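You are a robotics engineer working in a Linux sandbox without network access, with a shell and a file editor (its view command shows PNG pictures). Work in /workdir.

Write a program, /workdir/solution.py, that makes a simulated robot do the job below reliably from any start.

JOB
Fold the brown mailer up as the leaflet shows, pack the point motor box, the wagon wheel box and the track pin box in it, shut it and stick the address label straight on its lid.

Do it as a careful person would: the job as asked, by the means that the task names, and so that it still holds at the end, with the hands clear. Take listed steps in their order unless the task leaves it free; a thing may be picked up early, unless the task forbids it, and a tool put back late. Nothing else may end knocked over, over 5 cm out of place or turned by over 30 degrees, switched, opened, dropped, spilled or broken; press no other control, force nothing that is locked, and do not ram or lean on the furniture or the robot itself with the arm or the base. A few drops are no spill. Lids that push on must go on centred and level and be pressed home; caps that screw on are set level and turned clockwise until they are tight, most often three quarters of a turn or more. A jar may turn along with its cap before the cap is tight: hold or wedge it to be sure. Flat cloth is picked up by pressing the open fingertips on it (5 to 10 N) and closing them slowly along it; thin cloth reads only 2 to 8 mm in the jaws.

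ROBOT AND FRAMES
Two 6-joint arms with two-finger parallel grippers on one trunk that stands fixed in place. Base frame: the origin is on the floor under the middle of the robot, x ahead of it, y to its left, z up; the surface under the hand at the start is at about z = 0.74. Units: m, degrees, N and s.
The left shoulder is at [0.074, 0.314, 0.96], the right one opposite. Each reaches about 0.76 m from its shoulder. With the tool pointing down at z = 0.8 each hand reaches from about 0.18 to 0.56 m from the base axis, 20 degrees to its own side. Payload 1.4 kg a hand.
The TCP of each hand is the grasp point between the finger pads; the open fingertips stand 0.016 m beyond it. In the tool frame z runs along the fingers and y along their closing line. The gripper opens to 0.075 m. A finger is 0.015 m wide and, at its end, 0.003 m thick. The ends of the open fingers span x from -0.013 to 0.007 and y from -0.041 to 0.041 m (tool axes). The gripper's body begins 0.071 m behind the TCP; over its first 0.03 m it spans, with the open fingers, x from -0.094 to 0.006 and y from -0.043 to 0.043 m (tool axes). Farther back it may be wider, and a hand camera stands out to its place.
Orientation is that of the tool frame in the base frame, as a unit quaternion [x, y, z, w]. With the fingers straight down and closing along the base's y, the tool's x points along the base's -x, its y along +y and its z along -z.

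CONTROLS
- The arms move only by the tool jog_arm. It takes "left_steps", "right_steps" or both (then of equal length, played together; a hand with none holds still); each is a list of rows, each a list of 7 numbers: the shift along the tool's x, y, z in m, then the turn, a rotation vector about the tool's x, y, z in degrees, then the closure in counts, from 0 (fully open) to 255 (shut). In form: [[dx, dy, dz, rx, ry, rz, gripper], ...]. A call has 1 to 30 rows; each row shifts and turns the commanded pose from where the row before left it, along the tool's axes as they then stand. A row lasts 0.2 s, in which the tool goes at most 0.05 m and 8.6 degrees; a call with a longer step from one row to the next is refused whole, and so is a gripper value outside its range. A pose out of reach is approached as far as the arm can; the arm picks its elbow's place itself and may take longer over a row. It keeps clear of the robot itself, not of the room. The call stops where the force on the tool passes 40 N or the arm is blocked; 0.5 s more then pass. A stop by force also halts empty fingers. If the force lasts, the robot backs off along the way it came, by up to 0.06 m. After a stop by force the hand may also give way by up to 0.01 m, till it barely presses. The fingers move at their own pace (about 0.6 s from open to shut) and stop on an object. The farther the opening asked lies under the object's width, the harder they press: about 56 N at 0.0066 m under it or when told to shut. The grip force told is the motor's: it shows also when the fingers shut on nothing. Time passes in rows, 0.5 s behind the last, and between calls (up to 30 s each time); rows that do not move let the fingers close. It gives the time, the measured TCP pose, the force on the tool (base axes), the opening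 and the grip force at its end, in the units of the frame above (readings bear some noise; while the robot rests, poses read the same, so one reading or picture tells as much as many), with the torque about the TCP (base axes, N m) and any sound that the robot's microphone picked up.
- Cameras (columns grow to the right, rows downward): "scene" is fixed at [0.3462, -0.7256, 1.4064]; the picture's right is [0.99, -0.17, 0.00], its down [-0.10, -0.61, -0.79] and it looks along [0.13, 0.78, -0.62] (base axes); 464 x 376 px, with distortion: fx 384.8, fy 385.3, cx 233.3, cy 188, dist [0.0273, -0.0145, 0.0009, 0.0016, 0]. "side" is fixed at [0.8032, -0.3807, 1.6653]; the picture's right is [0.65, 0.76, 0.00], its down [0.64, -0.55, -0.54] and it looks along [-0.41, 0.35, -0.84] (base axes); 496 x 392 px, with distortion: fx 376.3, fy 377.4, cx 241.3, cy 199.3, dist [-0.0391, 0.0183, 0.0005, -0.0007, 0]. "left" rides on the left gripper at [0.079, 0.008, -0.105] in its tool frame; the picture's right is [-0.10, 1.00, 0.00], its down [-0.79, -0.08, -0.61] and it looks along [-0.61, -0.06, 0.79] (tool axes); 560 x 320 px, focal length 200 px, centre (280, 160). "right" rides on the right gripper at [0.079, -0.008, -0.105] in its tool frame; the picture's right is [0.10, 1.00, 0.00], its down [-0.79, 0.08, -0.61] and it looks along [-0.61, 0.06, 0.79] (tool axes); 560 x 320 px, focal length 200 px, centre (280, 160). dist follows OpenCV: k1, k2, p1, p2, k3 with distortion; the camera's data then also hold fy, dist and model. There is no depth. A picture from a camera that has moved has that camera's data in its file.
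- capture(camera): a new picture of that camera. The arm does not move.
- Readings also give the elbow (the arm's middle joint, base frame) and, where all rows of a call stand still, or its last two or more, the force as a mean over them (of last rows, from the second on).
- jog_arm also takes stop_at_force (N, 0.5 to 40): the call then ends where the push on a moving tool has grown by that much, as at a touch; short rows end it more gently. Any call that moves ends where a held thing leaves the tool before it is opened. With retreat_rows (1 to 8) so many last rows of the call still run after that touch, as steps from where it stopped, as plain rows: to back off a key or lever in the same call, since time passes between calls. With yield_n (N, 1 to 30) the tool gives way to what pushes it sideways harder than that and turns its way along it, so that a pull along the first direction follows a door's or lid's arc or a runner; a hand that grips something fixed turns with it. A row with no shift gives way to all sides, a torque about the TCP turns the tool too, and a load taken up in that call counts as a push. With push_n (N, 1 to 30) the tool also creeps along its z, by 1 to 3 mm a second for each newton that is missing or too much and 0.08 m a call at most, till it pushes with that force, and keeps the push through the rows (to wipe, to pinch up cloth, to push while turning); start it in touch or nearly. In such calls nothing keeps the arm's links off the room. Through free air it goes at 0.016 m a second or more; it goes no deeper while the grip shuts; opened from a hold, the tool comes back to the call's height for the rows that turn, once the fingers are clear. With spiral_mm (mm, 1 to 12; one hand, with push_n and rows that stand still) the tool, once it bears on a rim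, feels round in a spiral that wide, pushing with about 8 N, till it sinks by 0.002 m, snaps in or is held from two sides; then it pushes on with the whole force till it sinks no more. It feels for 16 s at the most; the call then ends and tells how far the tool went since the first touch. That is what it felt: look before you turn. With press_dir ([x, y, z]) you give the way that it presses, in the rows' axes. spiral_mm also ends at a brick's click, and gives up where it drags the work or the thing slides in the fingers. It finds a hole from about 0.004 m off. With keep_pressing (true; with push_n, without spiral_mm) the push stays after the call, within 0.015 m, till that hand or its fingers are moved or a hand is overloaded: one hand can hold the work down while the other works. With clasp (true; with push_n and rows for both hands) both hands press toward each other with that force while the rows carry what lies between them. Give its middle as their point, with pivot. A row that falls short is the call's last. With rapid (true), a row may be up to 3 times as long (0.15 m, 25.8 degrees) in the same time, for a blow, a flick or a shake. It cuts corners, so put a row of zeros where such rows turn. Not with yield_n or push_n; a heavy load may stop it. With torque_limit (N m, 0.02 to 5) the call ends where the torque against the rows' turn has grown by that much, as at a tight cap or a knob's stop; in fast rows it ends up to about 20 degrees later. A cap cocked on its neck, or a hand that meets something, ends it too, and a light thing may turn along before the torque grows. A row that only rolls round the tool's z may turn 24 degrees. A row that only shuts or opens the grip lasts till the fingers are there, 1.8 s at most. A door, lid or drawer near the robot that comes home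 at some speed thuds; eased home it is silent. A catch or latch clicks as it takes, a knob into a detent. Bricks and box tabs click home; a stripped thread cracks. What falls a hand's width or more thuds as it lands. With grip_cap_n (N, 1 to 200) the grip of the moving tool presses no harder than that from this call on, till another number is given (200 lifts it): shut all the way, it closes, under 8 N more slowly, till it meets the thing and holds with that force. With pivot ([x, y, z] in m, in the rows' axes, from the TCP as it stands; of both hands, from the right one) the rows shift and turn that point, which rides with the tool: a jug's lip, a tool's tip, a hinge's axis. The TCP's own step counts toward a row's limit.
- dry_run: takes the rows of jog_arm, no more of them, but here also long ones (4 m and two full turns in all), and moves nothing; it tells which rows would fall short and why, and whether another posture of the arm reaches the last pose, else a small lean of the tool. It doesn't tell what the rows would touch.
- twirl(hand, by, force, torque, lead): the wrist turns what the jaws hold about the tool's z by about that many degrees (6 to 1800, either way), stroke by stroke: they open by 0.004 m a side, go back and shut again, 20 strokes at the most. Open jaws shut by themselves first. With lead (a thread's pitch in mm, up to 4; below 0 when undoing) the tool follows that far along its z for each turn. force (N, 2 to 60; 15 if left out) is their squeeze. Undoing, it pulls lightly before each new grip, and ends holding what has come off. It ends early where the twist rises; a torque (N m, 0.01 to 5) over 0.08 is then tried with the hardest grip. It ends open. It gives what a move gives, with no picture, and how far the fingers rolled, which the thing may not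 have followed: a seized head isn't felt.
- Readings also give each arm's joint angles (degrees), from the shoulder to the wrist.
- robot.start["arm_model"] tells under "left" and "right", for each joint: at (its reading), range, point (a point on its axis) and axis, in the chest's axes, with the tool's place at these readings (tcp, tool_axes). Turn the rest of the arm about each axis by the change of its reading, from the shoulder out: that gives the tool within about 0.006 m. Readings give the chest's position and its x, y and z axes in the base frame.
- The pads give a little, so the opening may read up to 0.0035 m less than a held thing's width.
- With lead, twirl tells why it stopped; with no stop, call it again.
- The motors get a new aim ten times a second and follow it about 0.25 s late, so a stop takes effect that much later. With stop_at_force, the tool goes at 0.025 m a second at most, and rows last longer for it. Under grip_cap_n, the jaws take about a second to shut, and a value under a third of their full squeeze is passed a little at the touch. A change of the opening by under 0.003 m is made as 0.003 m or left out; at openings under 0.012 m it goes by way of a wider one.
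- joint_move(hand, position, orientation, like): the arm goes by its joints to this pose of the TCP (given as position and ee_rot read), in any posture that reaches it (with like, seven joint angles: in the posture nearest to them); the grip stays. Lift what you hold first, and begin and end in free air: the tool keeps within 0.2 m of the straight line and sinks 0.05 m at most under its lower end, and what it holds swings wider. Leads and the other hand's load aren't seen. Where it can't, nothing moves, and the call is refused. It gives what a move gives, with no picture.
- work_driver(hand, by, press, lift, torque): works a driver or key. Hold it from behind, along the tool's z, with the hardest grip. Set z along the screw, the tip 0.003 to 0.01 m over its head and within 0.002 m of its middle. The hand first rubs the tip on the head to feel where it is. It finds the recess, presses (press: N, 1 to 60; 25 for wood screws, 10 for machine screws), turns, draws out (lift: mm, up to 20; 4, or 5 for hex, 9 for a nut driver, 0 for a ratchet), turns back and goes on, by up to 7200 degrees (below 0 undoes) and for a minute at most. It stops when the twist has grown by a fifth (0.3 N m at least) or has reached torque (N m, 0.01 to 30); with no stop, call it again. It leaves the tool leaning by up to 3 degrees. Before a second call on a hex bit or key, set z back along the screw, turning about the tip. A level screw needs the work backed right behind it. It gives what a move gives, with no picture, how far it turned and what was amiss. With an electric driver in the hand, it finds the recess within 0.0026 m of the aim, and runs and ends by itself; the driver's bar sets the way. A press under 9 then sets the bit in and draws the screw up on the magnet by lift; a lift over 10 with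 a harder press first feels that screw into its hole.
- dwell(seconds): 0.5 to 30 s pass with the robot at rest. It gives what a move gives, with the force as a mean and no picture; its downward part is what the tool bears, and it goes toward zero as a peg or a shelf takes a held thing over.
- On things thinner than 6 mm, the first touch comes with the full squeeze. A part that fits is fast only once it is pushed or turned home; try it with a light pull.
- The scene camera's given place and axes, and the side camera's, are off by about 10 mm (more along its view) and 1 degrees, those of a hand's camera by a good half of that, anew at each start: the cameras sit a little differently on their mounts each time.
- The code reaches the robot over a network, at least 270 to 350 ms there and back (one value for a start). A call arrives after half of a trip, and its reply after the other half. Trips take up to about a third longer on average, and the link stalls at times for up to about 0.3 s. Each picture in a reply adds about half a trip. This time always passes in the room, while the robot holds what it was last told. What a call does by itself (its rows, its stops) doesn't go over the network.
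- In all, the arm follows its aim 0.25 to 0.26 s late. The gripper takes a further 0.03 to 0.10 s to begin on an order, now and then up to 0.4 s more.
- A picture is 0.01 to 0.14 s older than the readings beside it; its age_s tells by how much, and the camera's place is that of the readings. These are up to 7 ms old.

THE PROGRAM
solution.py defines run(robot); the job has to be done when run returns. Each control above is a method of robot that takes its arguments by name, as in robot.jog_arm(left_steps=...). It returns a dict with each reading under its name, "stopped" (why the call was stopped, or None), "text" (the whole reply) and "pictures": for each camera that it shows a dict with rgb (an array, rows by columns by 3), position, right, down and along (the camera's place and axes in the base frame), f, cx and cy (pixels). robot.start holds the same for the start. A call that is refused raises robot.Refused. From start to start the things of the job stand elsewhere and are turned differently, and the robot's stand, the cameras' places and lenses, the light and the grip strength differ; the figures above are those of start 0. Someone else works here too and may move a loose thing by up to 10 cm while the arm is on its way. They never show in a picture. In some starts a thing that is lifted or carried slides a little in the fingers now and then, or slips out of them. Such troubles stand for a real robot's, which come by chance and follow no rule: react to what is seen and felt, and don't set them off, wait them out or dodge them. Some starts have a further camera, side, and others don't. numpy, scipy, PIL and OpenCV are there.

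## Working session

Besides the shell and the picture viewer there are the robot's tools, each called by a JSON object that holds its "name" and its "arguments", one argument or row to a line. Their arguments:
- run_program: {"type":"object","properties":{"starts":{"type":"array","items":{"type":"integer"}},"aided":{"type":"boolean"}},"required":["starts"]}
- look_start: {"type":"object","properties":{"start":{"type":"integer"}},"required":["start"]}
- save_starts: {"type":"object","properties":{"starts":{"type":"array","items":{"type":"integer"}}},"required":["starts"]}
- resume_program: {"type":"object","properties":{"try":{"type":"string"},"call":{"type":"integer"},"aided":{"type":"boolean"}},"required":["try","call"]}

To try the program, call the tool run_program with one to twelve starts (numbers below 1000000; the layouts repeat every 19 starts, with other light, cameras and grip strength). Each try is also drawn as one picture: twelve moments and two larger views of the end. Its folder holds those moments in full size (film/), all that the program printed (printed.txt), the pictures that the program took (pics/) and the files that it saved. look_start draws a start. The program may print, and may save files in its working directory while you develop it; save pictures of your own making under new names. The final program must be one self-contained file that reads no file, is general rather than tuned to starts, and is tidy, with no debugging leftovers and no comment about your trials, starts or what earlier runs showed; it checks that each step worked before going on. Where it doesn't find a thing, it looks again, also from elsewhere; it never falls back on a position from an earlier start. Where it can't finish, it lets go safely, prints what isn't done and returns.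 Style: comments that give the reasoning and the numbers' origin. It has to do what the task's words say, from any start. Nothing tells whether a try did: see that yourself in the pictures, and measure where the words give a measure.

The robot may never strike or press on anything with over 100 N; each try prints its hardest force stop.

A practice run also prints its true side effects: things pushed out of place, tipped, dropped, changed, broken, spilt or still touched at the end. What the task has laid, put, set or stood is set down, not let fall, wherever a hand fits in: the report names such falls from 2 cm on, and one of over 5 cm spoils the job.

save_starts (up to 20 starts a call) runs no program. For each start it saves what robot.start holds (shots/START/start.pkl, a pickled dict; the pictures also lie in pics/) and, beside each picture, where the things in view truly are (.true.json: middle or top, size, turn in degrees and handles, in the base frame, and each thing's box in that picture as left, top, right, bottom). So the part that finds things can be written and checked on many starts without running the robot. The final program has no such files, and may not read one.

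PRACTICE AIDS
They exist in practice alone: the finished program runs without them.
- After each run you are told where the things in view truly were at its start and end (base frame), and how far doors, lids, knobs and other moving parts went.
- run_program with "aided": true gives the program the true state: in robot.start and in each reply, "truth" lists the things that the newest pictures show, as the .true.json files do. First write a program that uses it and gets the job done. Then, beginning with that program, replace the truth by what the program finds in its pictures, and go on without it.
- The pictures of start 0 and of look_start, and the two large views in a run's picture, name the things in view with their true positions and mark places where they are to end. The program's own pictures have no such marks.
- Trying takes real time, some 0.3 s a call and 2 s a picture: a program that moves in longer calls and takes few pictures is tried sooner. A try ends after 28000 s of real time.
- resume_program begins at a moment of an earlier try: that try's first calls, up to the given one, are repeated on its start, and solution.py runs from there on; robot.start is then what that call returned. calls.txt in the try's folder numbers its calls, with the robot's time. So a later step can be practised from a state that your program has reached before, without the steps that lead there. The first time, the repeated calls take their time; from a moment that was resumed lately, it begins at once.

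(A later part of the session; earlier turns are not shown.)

View /workdir/v/s0_scene.png

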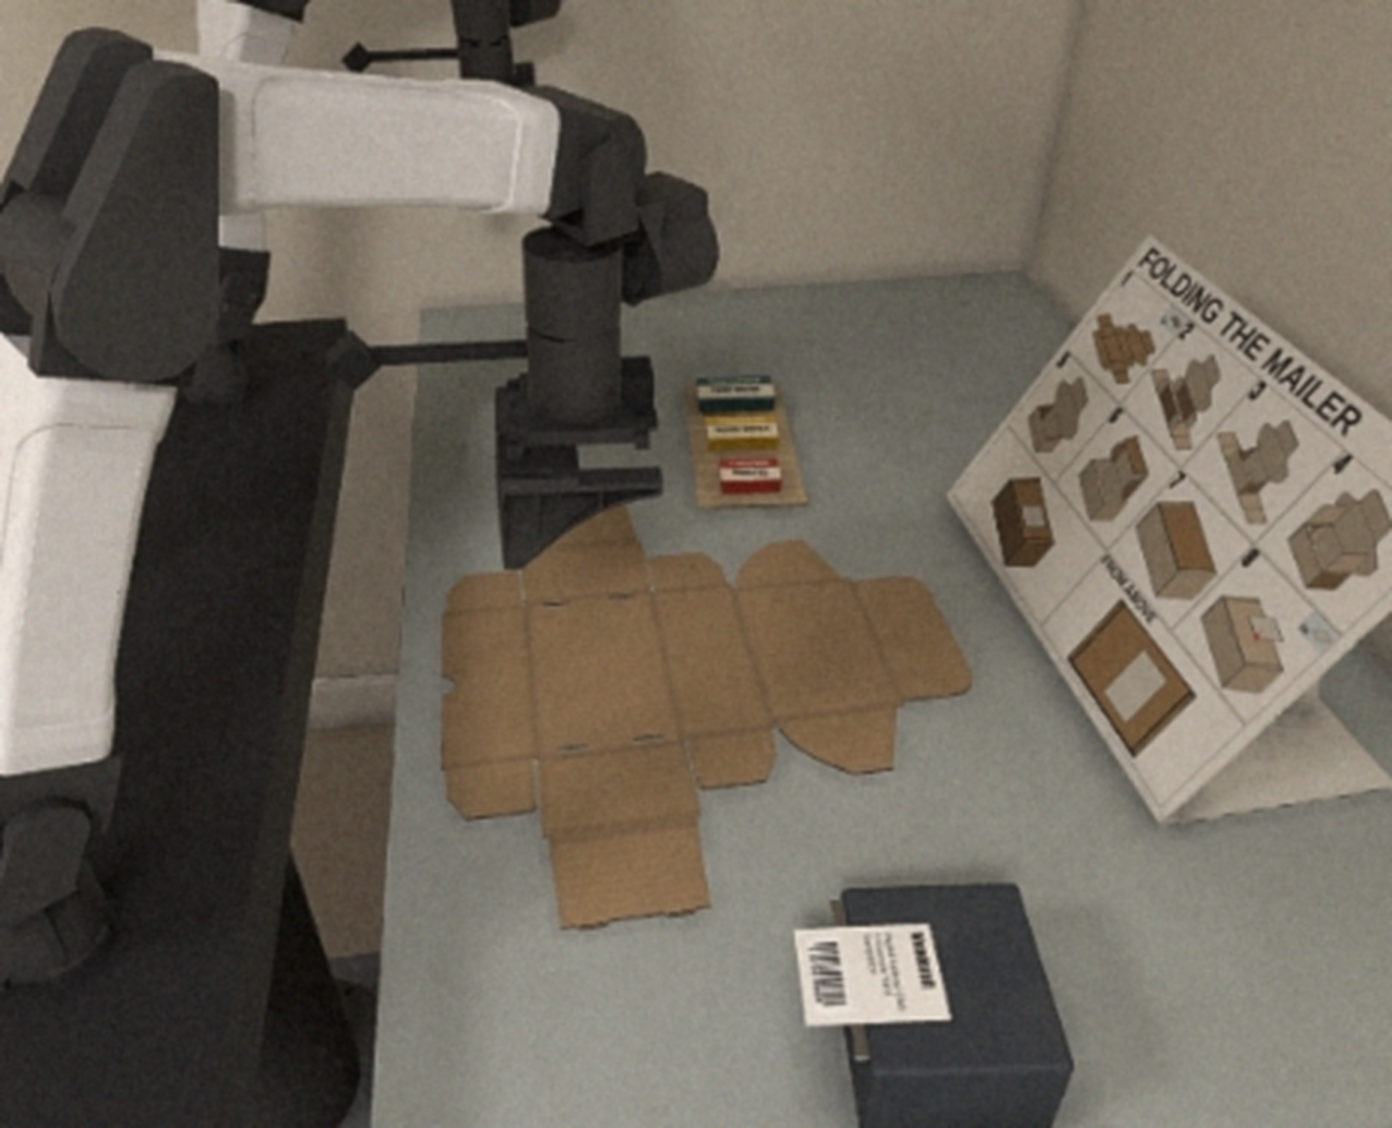

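View /workdir/v/s0_side.png

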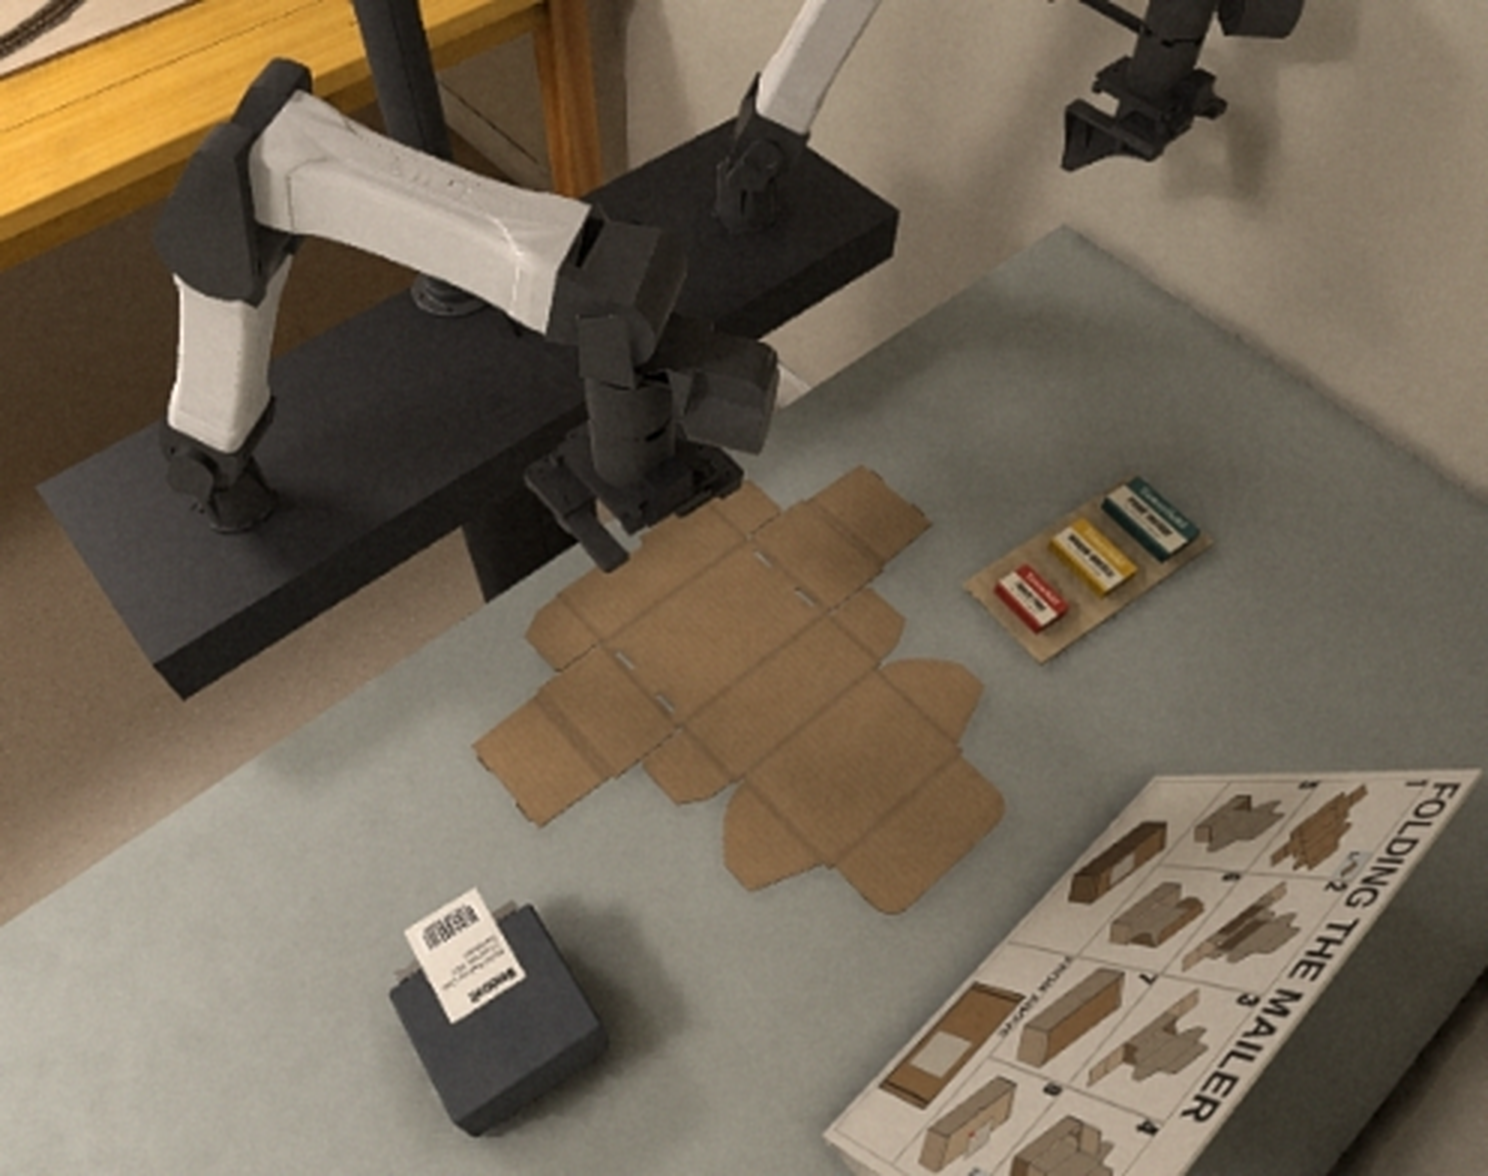

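View /workdir/v/s0_right.png

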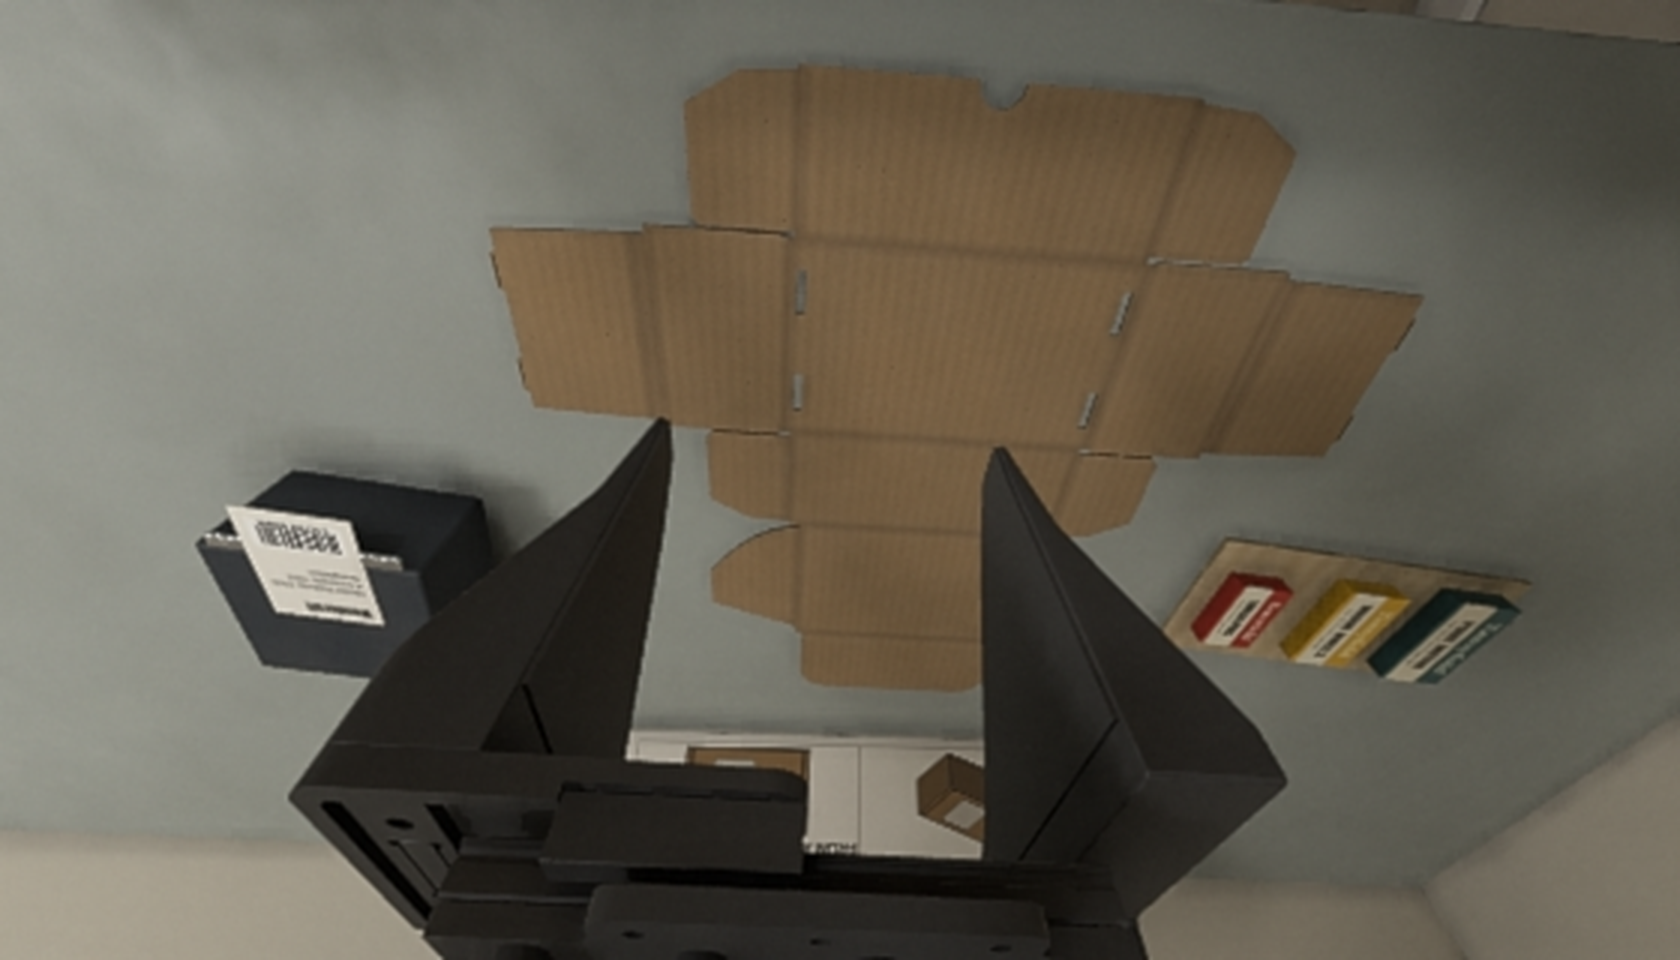

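```bash
cd /workdir; python3 -c "
from PIL import Image, ImageDraw
for cam in ['scene']:
  for k,rng in enumerate([range(1,10),range(10,19)]):
    W,H=520,410
    M=Image.new('RGB',(W*3,H*3))
    for i,s in enumerate(rng):
        im=Image.open(f'shots/{s}/pics/000_{cam}.png').convert('RGB'); sz=im.size
        im.thumbnail((W,H)); ImageDraw.Draw(im).text((3,3),f'{s} {sz}',fill=(255,255,0))
        M.paste(im,((i%3)*W,(i//3)*H))
    M.save(f'v/m_{cam}{k}.png')
"
```

```text
(no output)
```

View /workdir/v/m_scene0.png

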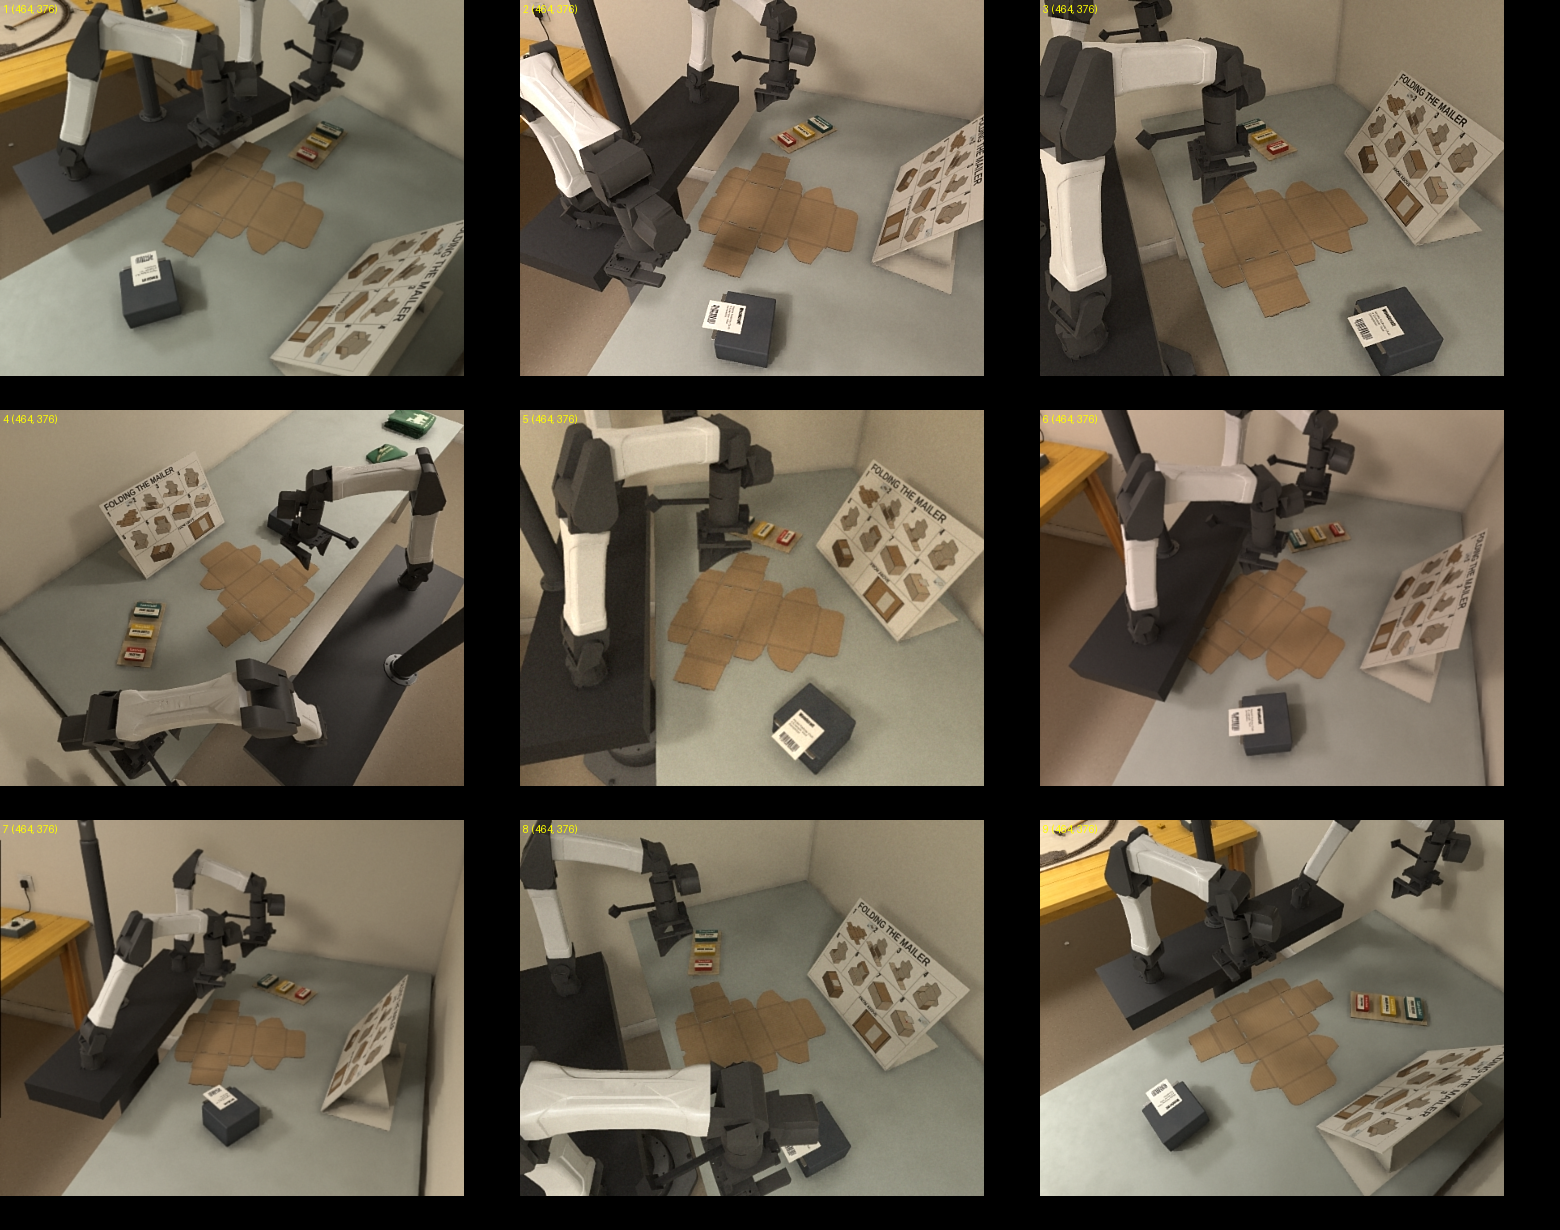

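View /workdir/v/m_scene1.png

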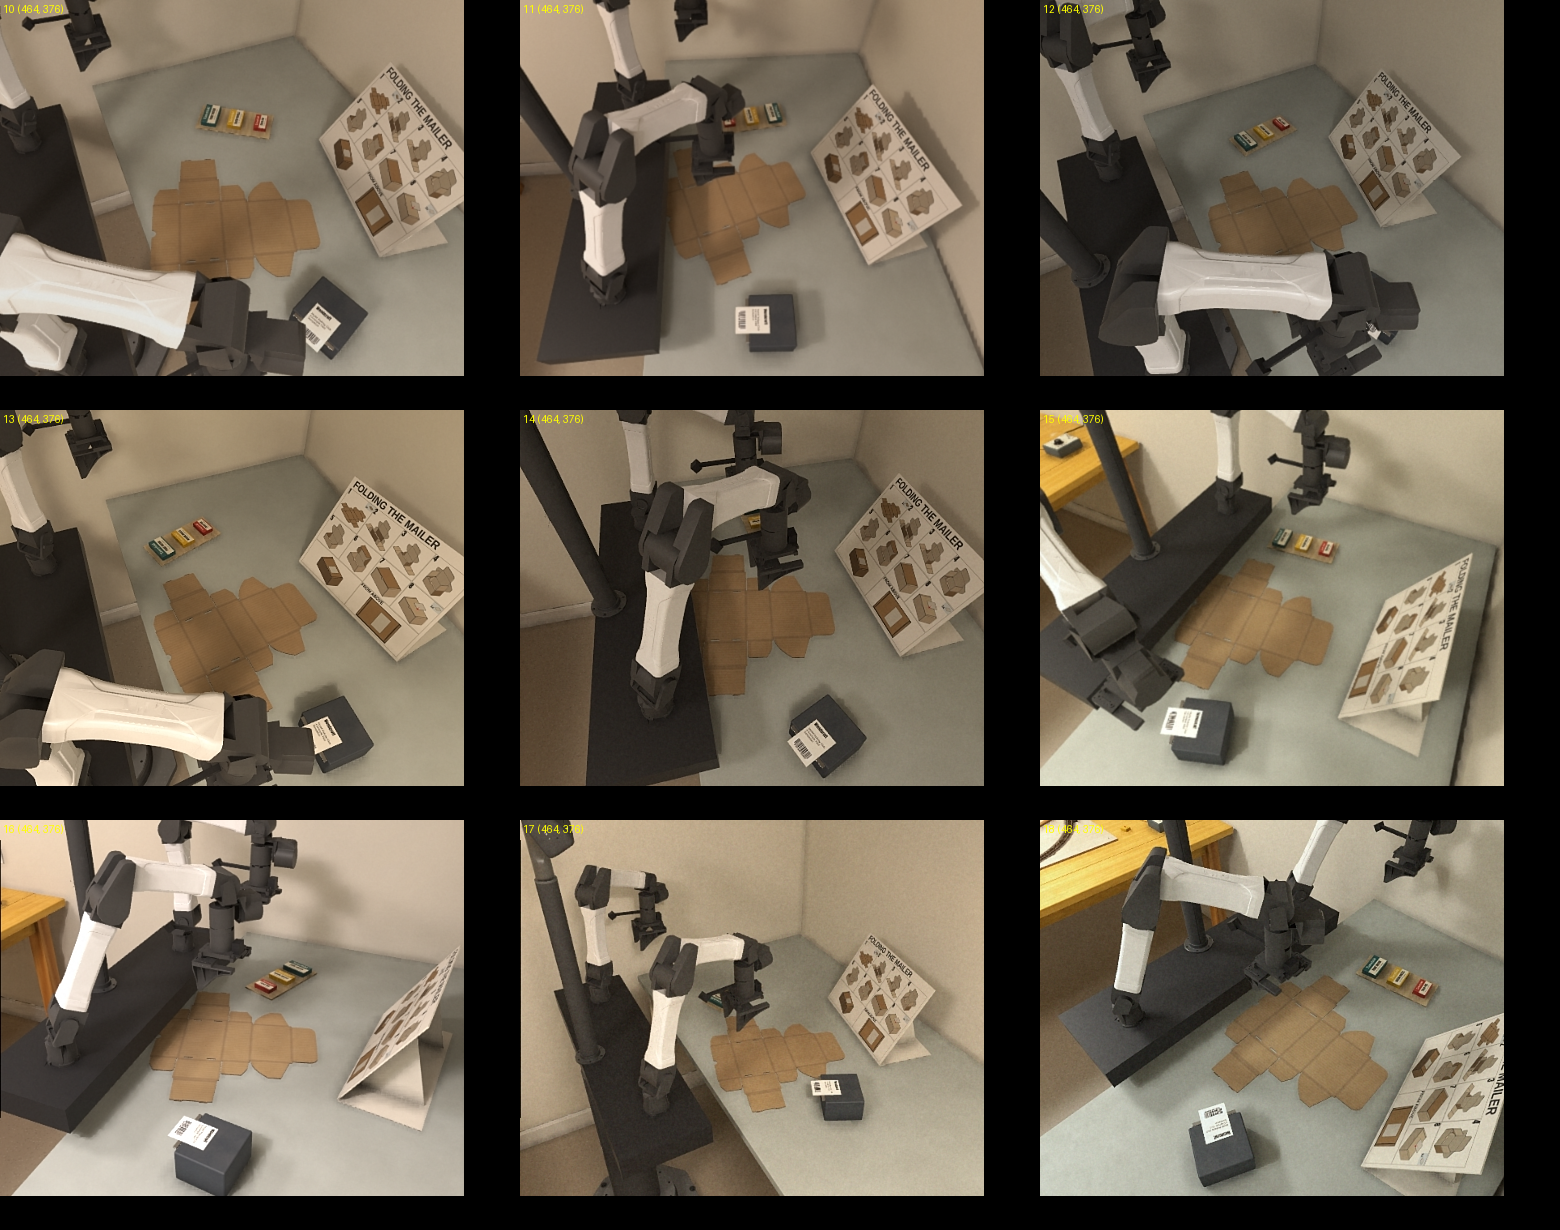

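```bash
cd /workdir; cat > tools.py <<'EOF'
import numpy as np, cv2, json, pickle
def ray(c,uv):
    K=np.array([[c['f'],0,c['cx']],[0,c.get('fy',c['f']),c['cy']],[0,0,1.]])
    d=np.array(c.get('dist',np.zeros(5)),float)
    n=cv2.undistortPoints(np.array(uv,float).reshape(-1,1,2),K,d).reshape(-1,2)
    R=np.array([c['right'],c['down'],c['along']])
    v=np.c_[n,np.ones(len(n))]@R
    return v/np.linalg.norm(v,axis=1,keepdims=True)
def onz(c,uv,z):
    v=ray(c,uv); p=np.array(c['position']); return p+v*((z-p[2])/v[:,2])[:,None]
def tri(cs,uvs):
    A=np.zeros((3,3));b=np.zeros(3)
    for c,uv in zip(cs,uvs):
        v=ray(c,uv)[0];M=np.eye(3)-np.outer(v,v);A+=M;b+=M@np.array(c['position'])
    return np.linalg.solve(A,b)
def proj(c,P):
    R=np.array([c['right'],c['down'],c['along']]); q=(np.atleast_2d(P)-np.array(c['position']))@R.T
    K=np.array([[c['f'],0,c['cx']],[0,c.get('fy',c['f']),c['cy']],[0,0,1.]])
    return cv2.projectPoints(q,np.zeros(3),np.zeros(3),K,np.array(c.get('dist',np.zeros(5)),float))[0].reshape(-1,2)
def start(s): return pickle.load(open(f'/workdir/shots/{s}/start.pkl','rb'))
EOF
python3 -c "
from tools import *
P=start(0)['pictures']
for a,b in [((1148,237),(1480,770)),((947,495),(1155,775)),((1160,822),(825,1135))]:
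    print(tri([P['scene'],P['side']],[np.array(a)/3,np.array(b)/3]))
print(onz(P['scene'],np.array([[420,310],[372,1120],[1025,270]])/3,0.74))
"
```

```text
[0.89665403 0.17680372 1.00421456]
[0.74476192 0.16387593 0.75472434]
[ 0.76474005 -0.24802428  0.74683918]
[[ 0.21628895  0.70545353  0.74      ]
 [ 0.21389608 -0.36676158  0.74      ]
 [ 1.03921701  0.69218488  0.74      ]]
```

```bash
cd /workdir; cat > solution.py <<'EOF'
import numpy as np, time, os
from scipy.spatial.transform import Rotation as Rot
from PIL import Image
def pose(r,h): return np.array(r[h+'_position']), Rot.from_quat(r[h+'_ee_rot'])
def rows_to(p0,R0,p1,R1,g,step=0.04,deg=7.5):
    rv=(R0.inv()*R1).as_rotvec()
    n=int(max(1,np.ceil(np.linalg.norm(p1-p0)/step),np.ceil(np.degrees(np.linalg.norm(rv))/deg)))
    out=[];R=R0
    for i in range(n):
        out.append([*R.inv().apply((p1-p0)/n),*np.degrees(rv/n),g]); R=R*Rot.from_rotvec(rv/n)
    return [[float(x) for x in o] for o in out]
def frame(z,y):
    z=np.array(z,float);z/=np.linalg.norm(z);y=np.array(y,float);y-=z*(y@z);y/=np.linalg.norm(y)
    return Rot.from_matrix(np.c_[np.cross(y,z),y,z])
def run(robot):
    print(os.getcwd(), os.listdir('.'), os.path.exists('/workdir/tools.py'))
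    print([a for a in dir(robot) if not a.startswith('_')])
    r=robot.start
    print(r.keys())
    # is the command kept between calls?
    for i in range(3):
        r=robot.jog_arm(right_steps=[[0,0,0,0,0,0,0]]); print(r['t'],r['right_position'],r['right_ee_rot'],list(r['pictures']))
    print(r['text'])
    for d in (0.02,0.02,-0.02,-0.02,0.002,0.002,0.002,0.002,-0.002,-0.002,-0.002,-0.002):
        r=robot.jog_arm(right_steps=[[0,0,d,0,0,0,0]]); print(d,r['t'],r['right_position'],r['right_ee_rot'],r['right_ft_force'])
    R=frame([0.86,0,-0.51],[0,1,0])
    for h,ys in (('right',(-0.19,-0.08)),('left',(0.02,0.12))):
      for y in ys:
        for s in (0.25,0.16,0.07):
            c=np.array([0.755,y,0.75])+s*np.array([0.51,0,0.86])
            cam=c-R.apply([-0.04,0,0.165])
            p=cam-R.apply([0.079,0,-0.105])
            p0,R0=pose(r,h)
            r=robot.jog_arm(**{h+'_steps':rows_to(p0,R0,p,R,0)})
            print(p.round(4),r[h+'_position'],r['stopped'],r[h+'_joint angles'])
            q=robot.capture(camera=h)
            Image.fromarray(q['pictures'][h]['rgb']).save(f'leaf_{y}_{s}.png')
      p0,R0=pose(r,h)
      r=robot.jog_arm(**{h+'_steps':rows_to(p0,R0,np.array([0.35,0.3 if h=='left' else -0.3,0.97]),frame([0,0,-1],[0,1,0]),0)})
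    print(robot.dry_run(right_steps=[[0,0,0.1,0,0,0,0],[0,0.6,0,0,0,0,0]]))
EOF
```

```text
(no output)
```

{"name": "run_program", "arguments": {
  "starts": [0],
  "aided": true
}}

```text
start 0: the program ran to its end; ended at 46 s after 42 calls; force stops 0; side effects: none; picture: runs/002_start0/film.png
truly, at the start (base frame, m): brown mailer middle [0.381, -0.015, 0.741], turned -89.0 degrees; point motor box middle [0.573, 0.393, 0.754], turned -5.0 degrees; brown mailer inside top [0.385, -0.015, 0.743], turned -89.0 degrees; wagon wheel box middle [0.565, 0.311, 0.754], turned -5.0 degrees; track pin box middle [0.557, 0.229, 0.754], turned -5.0 degrees; address label middle [0.507, -0.368, 0.815], turned -97.0 degrees; brown mailer right front ear middle [0.291, -0.131, 0.741], turned to -0.0 degrees (shut 90.0, open 0.0); brown mailer front wall middle [0.288, -0.016, 0.741], turned to 0.0 degrees (shut 90.0, open 0.0); brown mailer right outer wall middle [0.382, -0.145, 0.741], turned to -0.0 degrees (shut 90.0, open 0.0); brown mailer right wall top middle [0.383, -0.185, 0.741], turned to 0.0 degrees (shut 90.0, open 0.0); brown mailer right inner wall middle [0.383, -0.224, 0.741], turned to 0.0 degrees (shut 90.0, open 0.0); brown mailer right back ear middle [0.474, -0.13, 0.741], turned to 0.0 degrees (shut 90.0, open 0.0); brown mailer back wall middle [0.474, -0.014, 0.741], turned to -0.0 degrees (shut 90.0, open 0.0); brown mailer left front ear middle [0.288, 0.099, 0.741], turned to -0.0 degrees (shut 90.0, open 0.0); brown mailer left outer wall middle [0.38, 0.115, 0.741], turned to -0.0 degrees (shut 90.0, open 0.0); brown mailer left back ear middle [0.472, 0.101, 0.741], turned to 0.0 degrees (shut 90.0, open 0.0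)
truly, at the end (base frame, m): brown mailer middle [0.381, -0.015, 0.741], turned -89.0 degrees; point motor box middle [0.573, 0.393, 0.754], turned -5.0 degrees; brown mailer inside top [0.385, -0.015, 0.743], turned -89.0 degrees; wagon wheel box middle [0.565, 0.311, 0.754], turned -5.0 degrees; track pin box middle [0.557, 0.229, 0.754], turned -5.0 degrees; address label middle [0.507, -0.368, 0.815], turned -97.0 degrees; brown mailer right inner wall middle [0.383, -0.224, 0.741], turned to 0.0 degrees (shut 90.0, open 0.0); brown mailer left inner wall middle [0.379, 0.194, 0.741], turned to 0.0 degrees (shut 90.0, open 0.0); brown mailer right wall top middle [0.383, -0.185, 0.741], turned to 0.0 degrees (shut 90.0, open 0.0); brown mailer left wall top middle [0.38, 0.155, 0.741], turned to 0.0 degrees (shut 90.0, open 0.0); brown mailer right outer wall middle [0.382, -0.145, 0.741], turned to -0.0 degrees (shut 90.0, open 0.0); brown mailer right front ear middle [0.291, -0.131, 0.741], turned to -0.0 degrees (shut 90.0, open 0.0); label feeder middle [0.55, -0.373, 0.777], turned -97.0 degrees; brown mailer left outer wall middle [0.38, 0.115, 0.741], turned to -0.0 degrees (shut 90.0, open 0.0); brown mailer right back ear middle [0.474, -0.13, 0.741], turned to 0.0 degrees (shut 90.0, open 0.0); brown mailer left front ear middle [0.288, 0.099, 0.741], turned to -0.0 degrees (shut 90.0, open 0.0)
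truly, parts that move: brown mailer right front ear turns from 90 (shut) to 0 (open) degrees: -0 at the start, -0 to -0 on the way, -0 at the end; brown mailer front wall turns from 90 (shut) to 0 (open) degrees: 0 at the start, 0 to 0 on the way, 0 at the end; brown mailer right outer wall turns from 90 (shut) to 0 (open) degrees: -0 at the start, -0 to -0 on the way, -0 at the end; brown mailer right wall top turns from 90 (shut) to 0 (open) degrees: 0 at the start, 0 to 0 on the way, 0 at the end; brown mailer right inner wall turns from 90 (shut) to 0 (open) degrees: 0 at the start, 0 to 0 on the way, 0 at the end; brown mailer right back ear turns from 90 (shut) to 0 (open) degrees: 0 at the start, 0 to 0 on the way, 0 at the end; brown mailer back wall turns from 90 (shut) to 0 (open) degrees: -0 at the start, -0 to -0 on the way, -0 at the end; brown mailer left front ear turns from 90 (shut) to 0 (open) degrees: -0 at the start, -0 to -0 on the way, -0 at the end
 -89.0}, {'name': 'wagon wheel box', 'centre': [0.565, 0.311, 0.754], 'size': [0.075, 0.045, 0.016], 'yaw': -5.0, 'tilt': 0, 'foot_top_z': [0.746, 0.762]}, {'name': 'track pin box', 'centre': [0.557, 0.229, 0.754], 'size': [0.06, 0.04, 0.016], 'yaw': -5.0, 'tilt': 0, 'foot_top_z': [0.746, 0.762]}, {'name': 'address label', 'centre': [0.507, -0.368, 0.815], 'size': [0.06, 0.08, 0.0], 'yaw': -97.0, 'tilt': 0, 'foot_top_z': [0.814, 0.816]}, {'name': 'brown mailer right inner wall', 'centre': [0.383, -0.224, 0.741], 'handles': [[0.383, -0.253, 0.741]], 'moves': 'turns', 'axis': [-1.0, -0.01, 0.0], 'pivot': [0.383, -0.188, 0.741], 'now': 0.0, 'shut_open': [90.0, 0.0]}, {'name': 'brown mailer left inner wall', 'centre': [0.379, 0.194, 0.741], 'handles': [[0.379, 0.222, 0.741]], 'moves': 'turns', 'axis': [1.0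, 0.01, 0.0], 'pivot': [0.38, 0.158, 0.741], 'now': 0.0, 'shut_open': [90.0, 0.0]}, {'name': 'brown mailer right wall top', 'centre': [0.383, -0.185, 0.741], 'moves': 'turns', 'axis': [-1.0, -0.01, 0.0], 'pivot': [0.383, -0.182, 0.741], 'now': 0.0, 'shut_open': [90.0, 0.0]}, {'name': 'brown mailer left wall top', 'centre': [0.38, 0.155, 0.741], 'moves': 'turns', 'axis': [1.0, 0.01, 0.0], 'pivot': [0.38, 0.151, 0.741], 'now': 0.0, 'shut_open': [90.0, 0.0]}, {'name': 'brown mailer right outer wall', 'centre': [0.382, -0.145, 0.741], 'moves': 'turns', 'axis': [-1.0, -0.01, 0.0], 'pivot': [0.382, -0.109, 0.741], 'now': -0.0, 'shut_open': [90.0, 0.0]}, {'name': 'brown mailer right front ear', 'centre': [0.291, -0.131, 0.741], 'handles': [[0.295, -0.151, 0.741]], 'moves': 'turns', 'axis': [-1.0, -0.01, 0.0], 'pivot': [0.288, -0.106, 0.741], 'now': -0.0, 'shut_open': [90.0, 0.0]}, {'name': 'label feeder', 'centre': [0.55, -0.373, 0.777], 'size': [0.12, 0.118, 0.075], 'yaw': -97.0, 'tilt': 0, 'foot_top_z': [0.74, 0.815]}, {'name': 'brown mailer left outer wall', 'centre': [0.38, 0.115, 0.741], 'moves': 'turns', 'axis': [1.0, 0.01, 0.0], 'pivot': [0.38, 0.078, 0.741], 'now': -0.0, 'shut_open': [90.0, 0.0]}, {'name': 'brown mailer right back ear', 'centre': [0.474, -0.13, 0.741], 'handles': [[0.47, -0.149, 0.741]], 'moves': 'turns', 'axis': [-1.0, -0.01, 0.0], 'pivot': [0.476, -0.104, 0.741], 'now': 0.0, 'shut_open': [90.0, 0.0]}, {'name': 'brown mailer left front ear', 'centre': [0.288, 0.099, 0.741], 'handles': [[0.292, 0.118, 0.741]], 'moves': 'turns', 'axis': [1.0, 0.01, 0.0], 'pivot': [0.287, 0.074, 0.741], 'now': -0.0, 'shut_open': [90.0, 0.0]}], 'pictures': {}}
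```

```bash
cd /workdir; ls runs/002_start0 runs/002_start0/pics | head -50; cut -c1-330 runs/002_start0/printed.txt | head -70; head -5 runs/002_start0/calls.txt | cut -c1-300
```

```text
runs/002_start0:
calls.txt
film
film.png
leaf_-0.08_0.07.png
leaf_-0.08_0.16.png
leaf_-0.08_0.25.png
leaf_-0.19_0.07.png
leaf_-0.19_0.16.png
leaf_-0.19_0.25.png
leaf_0.02_0.07.png
leaf_0.02_0.16.png
leaf_0.02_0.25.png
leaf_0.12_0.07.png
leaf_0.12_0.16.png
leaf_0.12_0.25.png
pics
printed.txt
solution.py

runs/002_start0/pics:
000_left.json
000_left.png
000_right.json
000_right.png
000_scene.json
000_scene.png
000_side.json
000_side.png
020_right.json
020_right.png
022_right.json
022_right.png
024_right.json
024_right.png
027_right.json
027_right.png
029_right.json
029_right.png
031_right.json
031_right.png
035_left.json
035_left.png
037_left.json
037_left.png
040_left.json
040_left.png
042_left.json
042_left.png
044_left.json
/workdir/runs/002_start0 ['.link', 'solution.py', 'printed.txt', 'pics'] True
['Refused', 'start']
dict_keys(['stopped', 'text', 't', 'left_position', 'left_ee_rot', 'left_ft_force', 'left_moment', 'left_gripper_width', 'left_grasp_force', 'left_joint angles', 'left_elbow', 'right_position', 'right_ee_rot', 'right_ft_force', 'right_moment', 'right_gripper_width', 'right_grasp_force', 'right_joint angles', 'right_elbow', 'ches
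0.9 [0.3253, -0.0789, 0.9571] [-0.003, 1.0, 0.002, 0.003] []
1.9 [0.3253, -0.0789, 0.9571] [-0.003, 1.0, 0.002, 0.003] []
2.9 [0.3253, -0.0789, 0.9571] [-0.003, 1.0, 0.002, 0.003] []
t: 2.9
left_position: [0.2907, 0.5647, 0.9573]
left_ee_rot: [-0.003, 1.0, 0.005, 0.0]
left_ft_force: [-0.2, 0.5, 0.8]
left_mean force: [0.12, 0.2, -0.18]
left_moment: [-0.01, -0.01, 0.01]
left_gripper_width: 0.075
left_grasp_force: 0.1
left_joint angles: [-43.8, 24.1, 0.0, 80.4, 75.1, 90.4, -43.5]
left_elbow: [0.152, 0.3879, 1.2009]
right_position: [0.3253, -0.0789, 0.9571]
right_ee_rot: [-0.003, 1.0, 0.002, 0.003]
right_ft_force: [-0.1, 0.3, 0.1]
right_mean force: [0.3, -0.38, -0.03]
right_moment: [0.01, -0.03, 0.0]
right_gripper_width: 0.075
right_grasp_force: 0.1
right_joint angles: [35.6, 23.8, 0.0, 80.8, 75.0, 90.0, 35.3]
right_elbow: [0.1629, -0.226, 1.201]
right joints allow a turn about the tool's z of: [80.0, -160.0]
chest position: [0.0, -0.0, 0.96]
chest axes: [[1.0, 0.0, 0.0], [0.0, 1.0, 0.0], [0.0, 0.0, 1.0]]
0.02 3.9 [0.3262, -0.08, 0.9386] [-0.002, 1.0, 0.002, 0.003] [1.4, 0.3, 0.0]
0.02 5.0 [0.3268, -0.0799, 0.9196] [-0.002, 1.0, 0.003, 0.003] [0.6, 1.1, 0.1]
-0.02 6.0 [0.3275, -0.0786, 0.937] [-0.003, 1.0, 0.002, 0.003] [-1.7, -0.8, -0.3]
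-0.02 7.0 [0.3274, -0.0789, 0.9559] [-0.003, 1.0, 0.001, 0.003] [-0.9, -0.8, -0.4]
0.002 8.0 [0.3266, -0.0789, 0.9546] [-0.004, 1.0, 0.001, 0.002] [-0.3, 0.3, -1.1]
0.002 9.0 [0.3263, -0.0796, 0.9526] [-0.003, 1.0, 0.0, 0.001] [0.6, 1.5, 1.4]
0.002 10.2 [0.3256, -0.0796, 0.9497] [-0.003, 1.0, 0.0, 0.0] [-0.4, -0.3, -1.4]
0.002 11.2 [0.3258, -0.0794, 0.9487] [-0.004, 1.0, 0.001, 0.001] [2.9, 1.6, 0.6]
-0.002 12.2 [0.3259, -0.0788, 0.9499] [-0.004, 1.0, 0.001, 0.001] [0.0, -1.2, -0.9]
-0.002 13.2 [0.3263, -0.0788, 0.9508] [-0.004, 1.0, 0.001, 0.001] [0.5, 0.3, -0.7]
-0.002 14.3 [0.3265, -0.0789, 0.9536] [-0.004, 1.0, 0.002, 0.002] [-0.2, 0.1, -0.5]
-0.002 15.3 [0.3261, -0.0788, 0.955] [-0.004, 1.0, 0.001, 0.002] [0.1, 0.3, -0.8]
[ 0.8508 -0.19    1.0291] [0.5674, -0.1304, 0.9946] None [19.8, 56.5, 0.0, 18.3, 77.6, 98.8, 18.0]
[ 0.8049 -0.19    0.9517] [0.5871, -0.1386, 0.9866] None [18.6, 58.7, 0.0, 17.1, 74.4, 99.3, 16.0]
[ 0.759  -0.19    0.8743] [0.7628, -0.1872, 0.8817] None [11.0, 74.5, 0.0, 27.3, 18.2, 99.5, 5.8]
[ 0.8508 -0.08    1.0291] [0.7644, -0.1847, 0.8844] None [11.2, 78.4, 0.0, 18.6, 23.2, 99.6, 5.8]
[ 0.8049 -0.08    0.9517] [0.755, -0.1857, 0.858] None [11.2, 80.9, 0.0, 16.6, 26.8, 99.6, 5.8]
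[ 0.759  -0.08    0.8743] [0.7565, -0.1734, 0.8729] None [12.3, 80.9, 0.0, 14.5, 27.2, 100.2, 6.2]
[0.8508 0.02   1.0291] [0.6274, 0.2347, 1.0011] None [7.3, 57.8, 0.0, 17.5, 68.6, 94.2, 5.5]
[0.8049 0.02   0.9517] [0.6325, 0.2268, 0.9972] None [8.2, 59.2, 0.0, 16.0, 68.0, 94.7, 6.4]
[0.759  0.02   0.8743] [0.6765, 0.1542, 0.9512] None [15.3, 64.5, 0.0, 20.9, 50.4, 100.5, 10.7]
[0.8508 0.12   1.0291] [0.6785, 0.1535, 0.9525] None [15.3, 65.9, 0.0, 18.0, 51.5, 100.5, 10.7]
[0.8049 0.12   0.9517] [0.6797, 0.1536, 0.9525] None [15.4, 66.4, 0.0, 17.3, 51.5, 101.0, 10.7]
[0.759  0.12   0.8743] [0.7121, 0.1401, 0.9193] None [16.2, 73.1, 0.0, 15.0, 41.7, 102.7, 10.7]
{'stopped': None, 'text': 'right hand would fall short: row 2 (row 2: joint 4 at its end (1 is at the shoulder); short by 0.209 m and 0.0 degrees; no clear posture reaches the last pose from here)', 'right hand would fall short': 'row 2 (row 2: joint 4 at its end (1 is at the shoulder); short by 0.209 m and 0.0 degrees; no clear
1 0.9 s jog_arm
2 1.9 s jog_arm
3 2.9 s jog_arm
4 3.9 s jog_arm
5 5.0 s jog_arm
```

```bash
cd /workdir; python3 -c "
from PIL import Image
fs=['leaf_-0.19_0.25','leaf_-0.19_0.07','leaf_0.02_0.07','leaf_0.12_0.07']
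M=Image.new('RGB',(1680,1000))
for i,f in enumerate(fs):
    im=Image.open(f'runs/002_start0/{f}.png').rotate(180).crop((70,70,490,320)).resize((840,500),Image.LANCZOS); M.paste(im,((i%2)*840,(i//2)*500))
M.save('v/a.png')"
```

```text
(no output)
```

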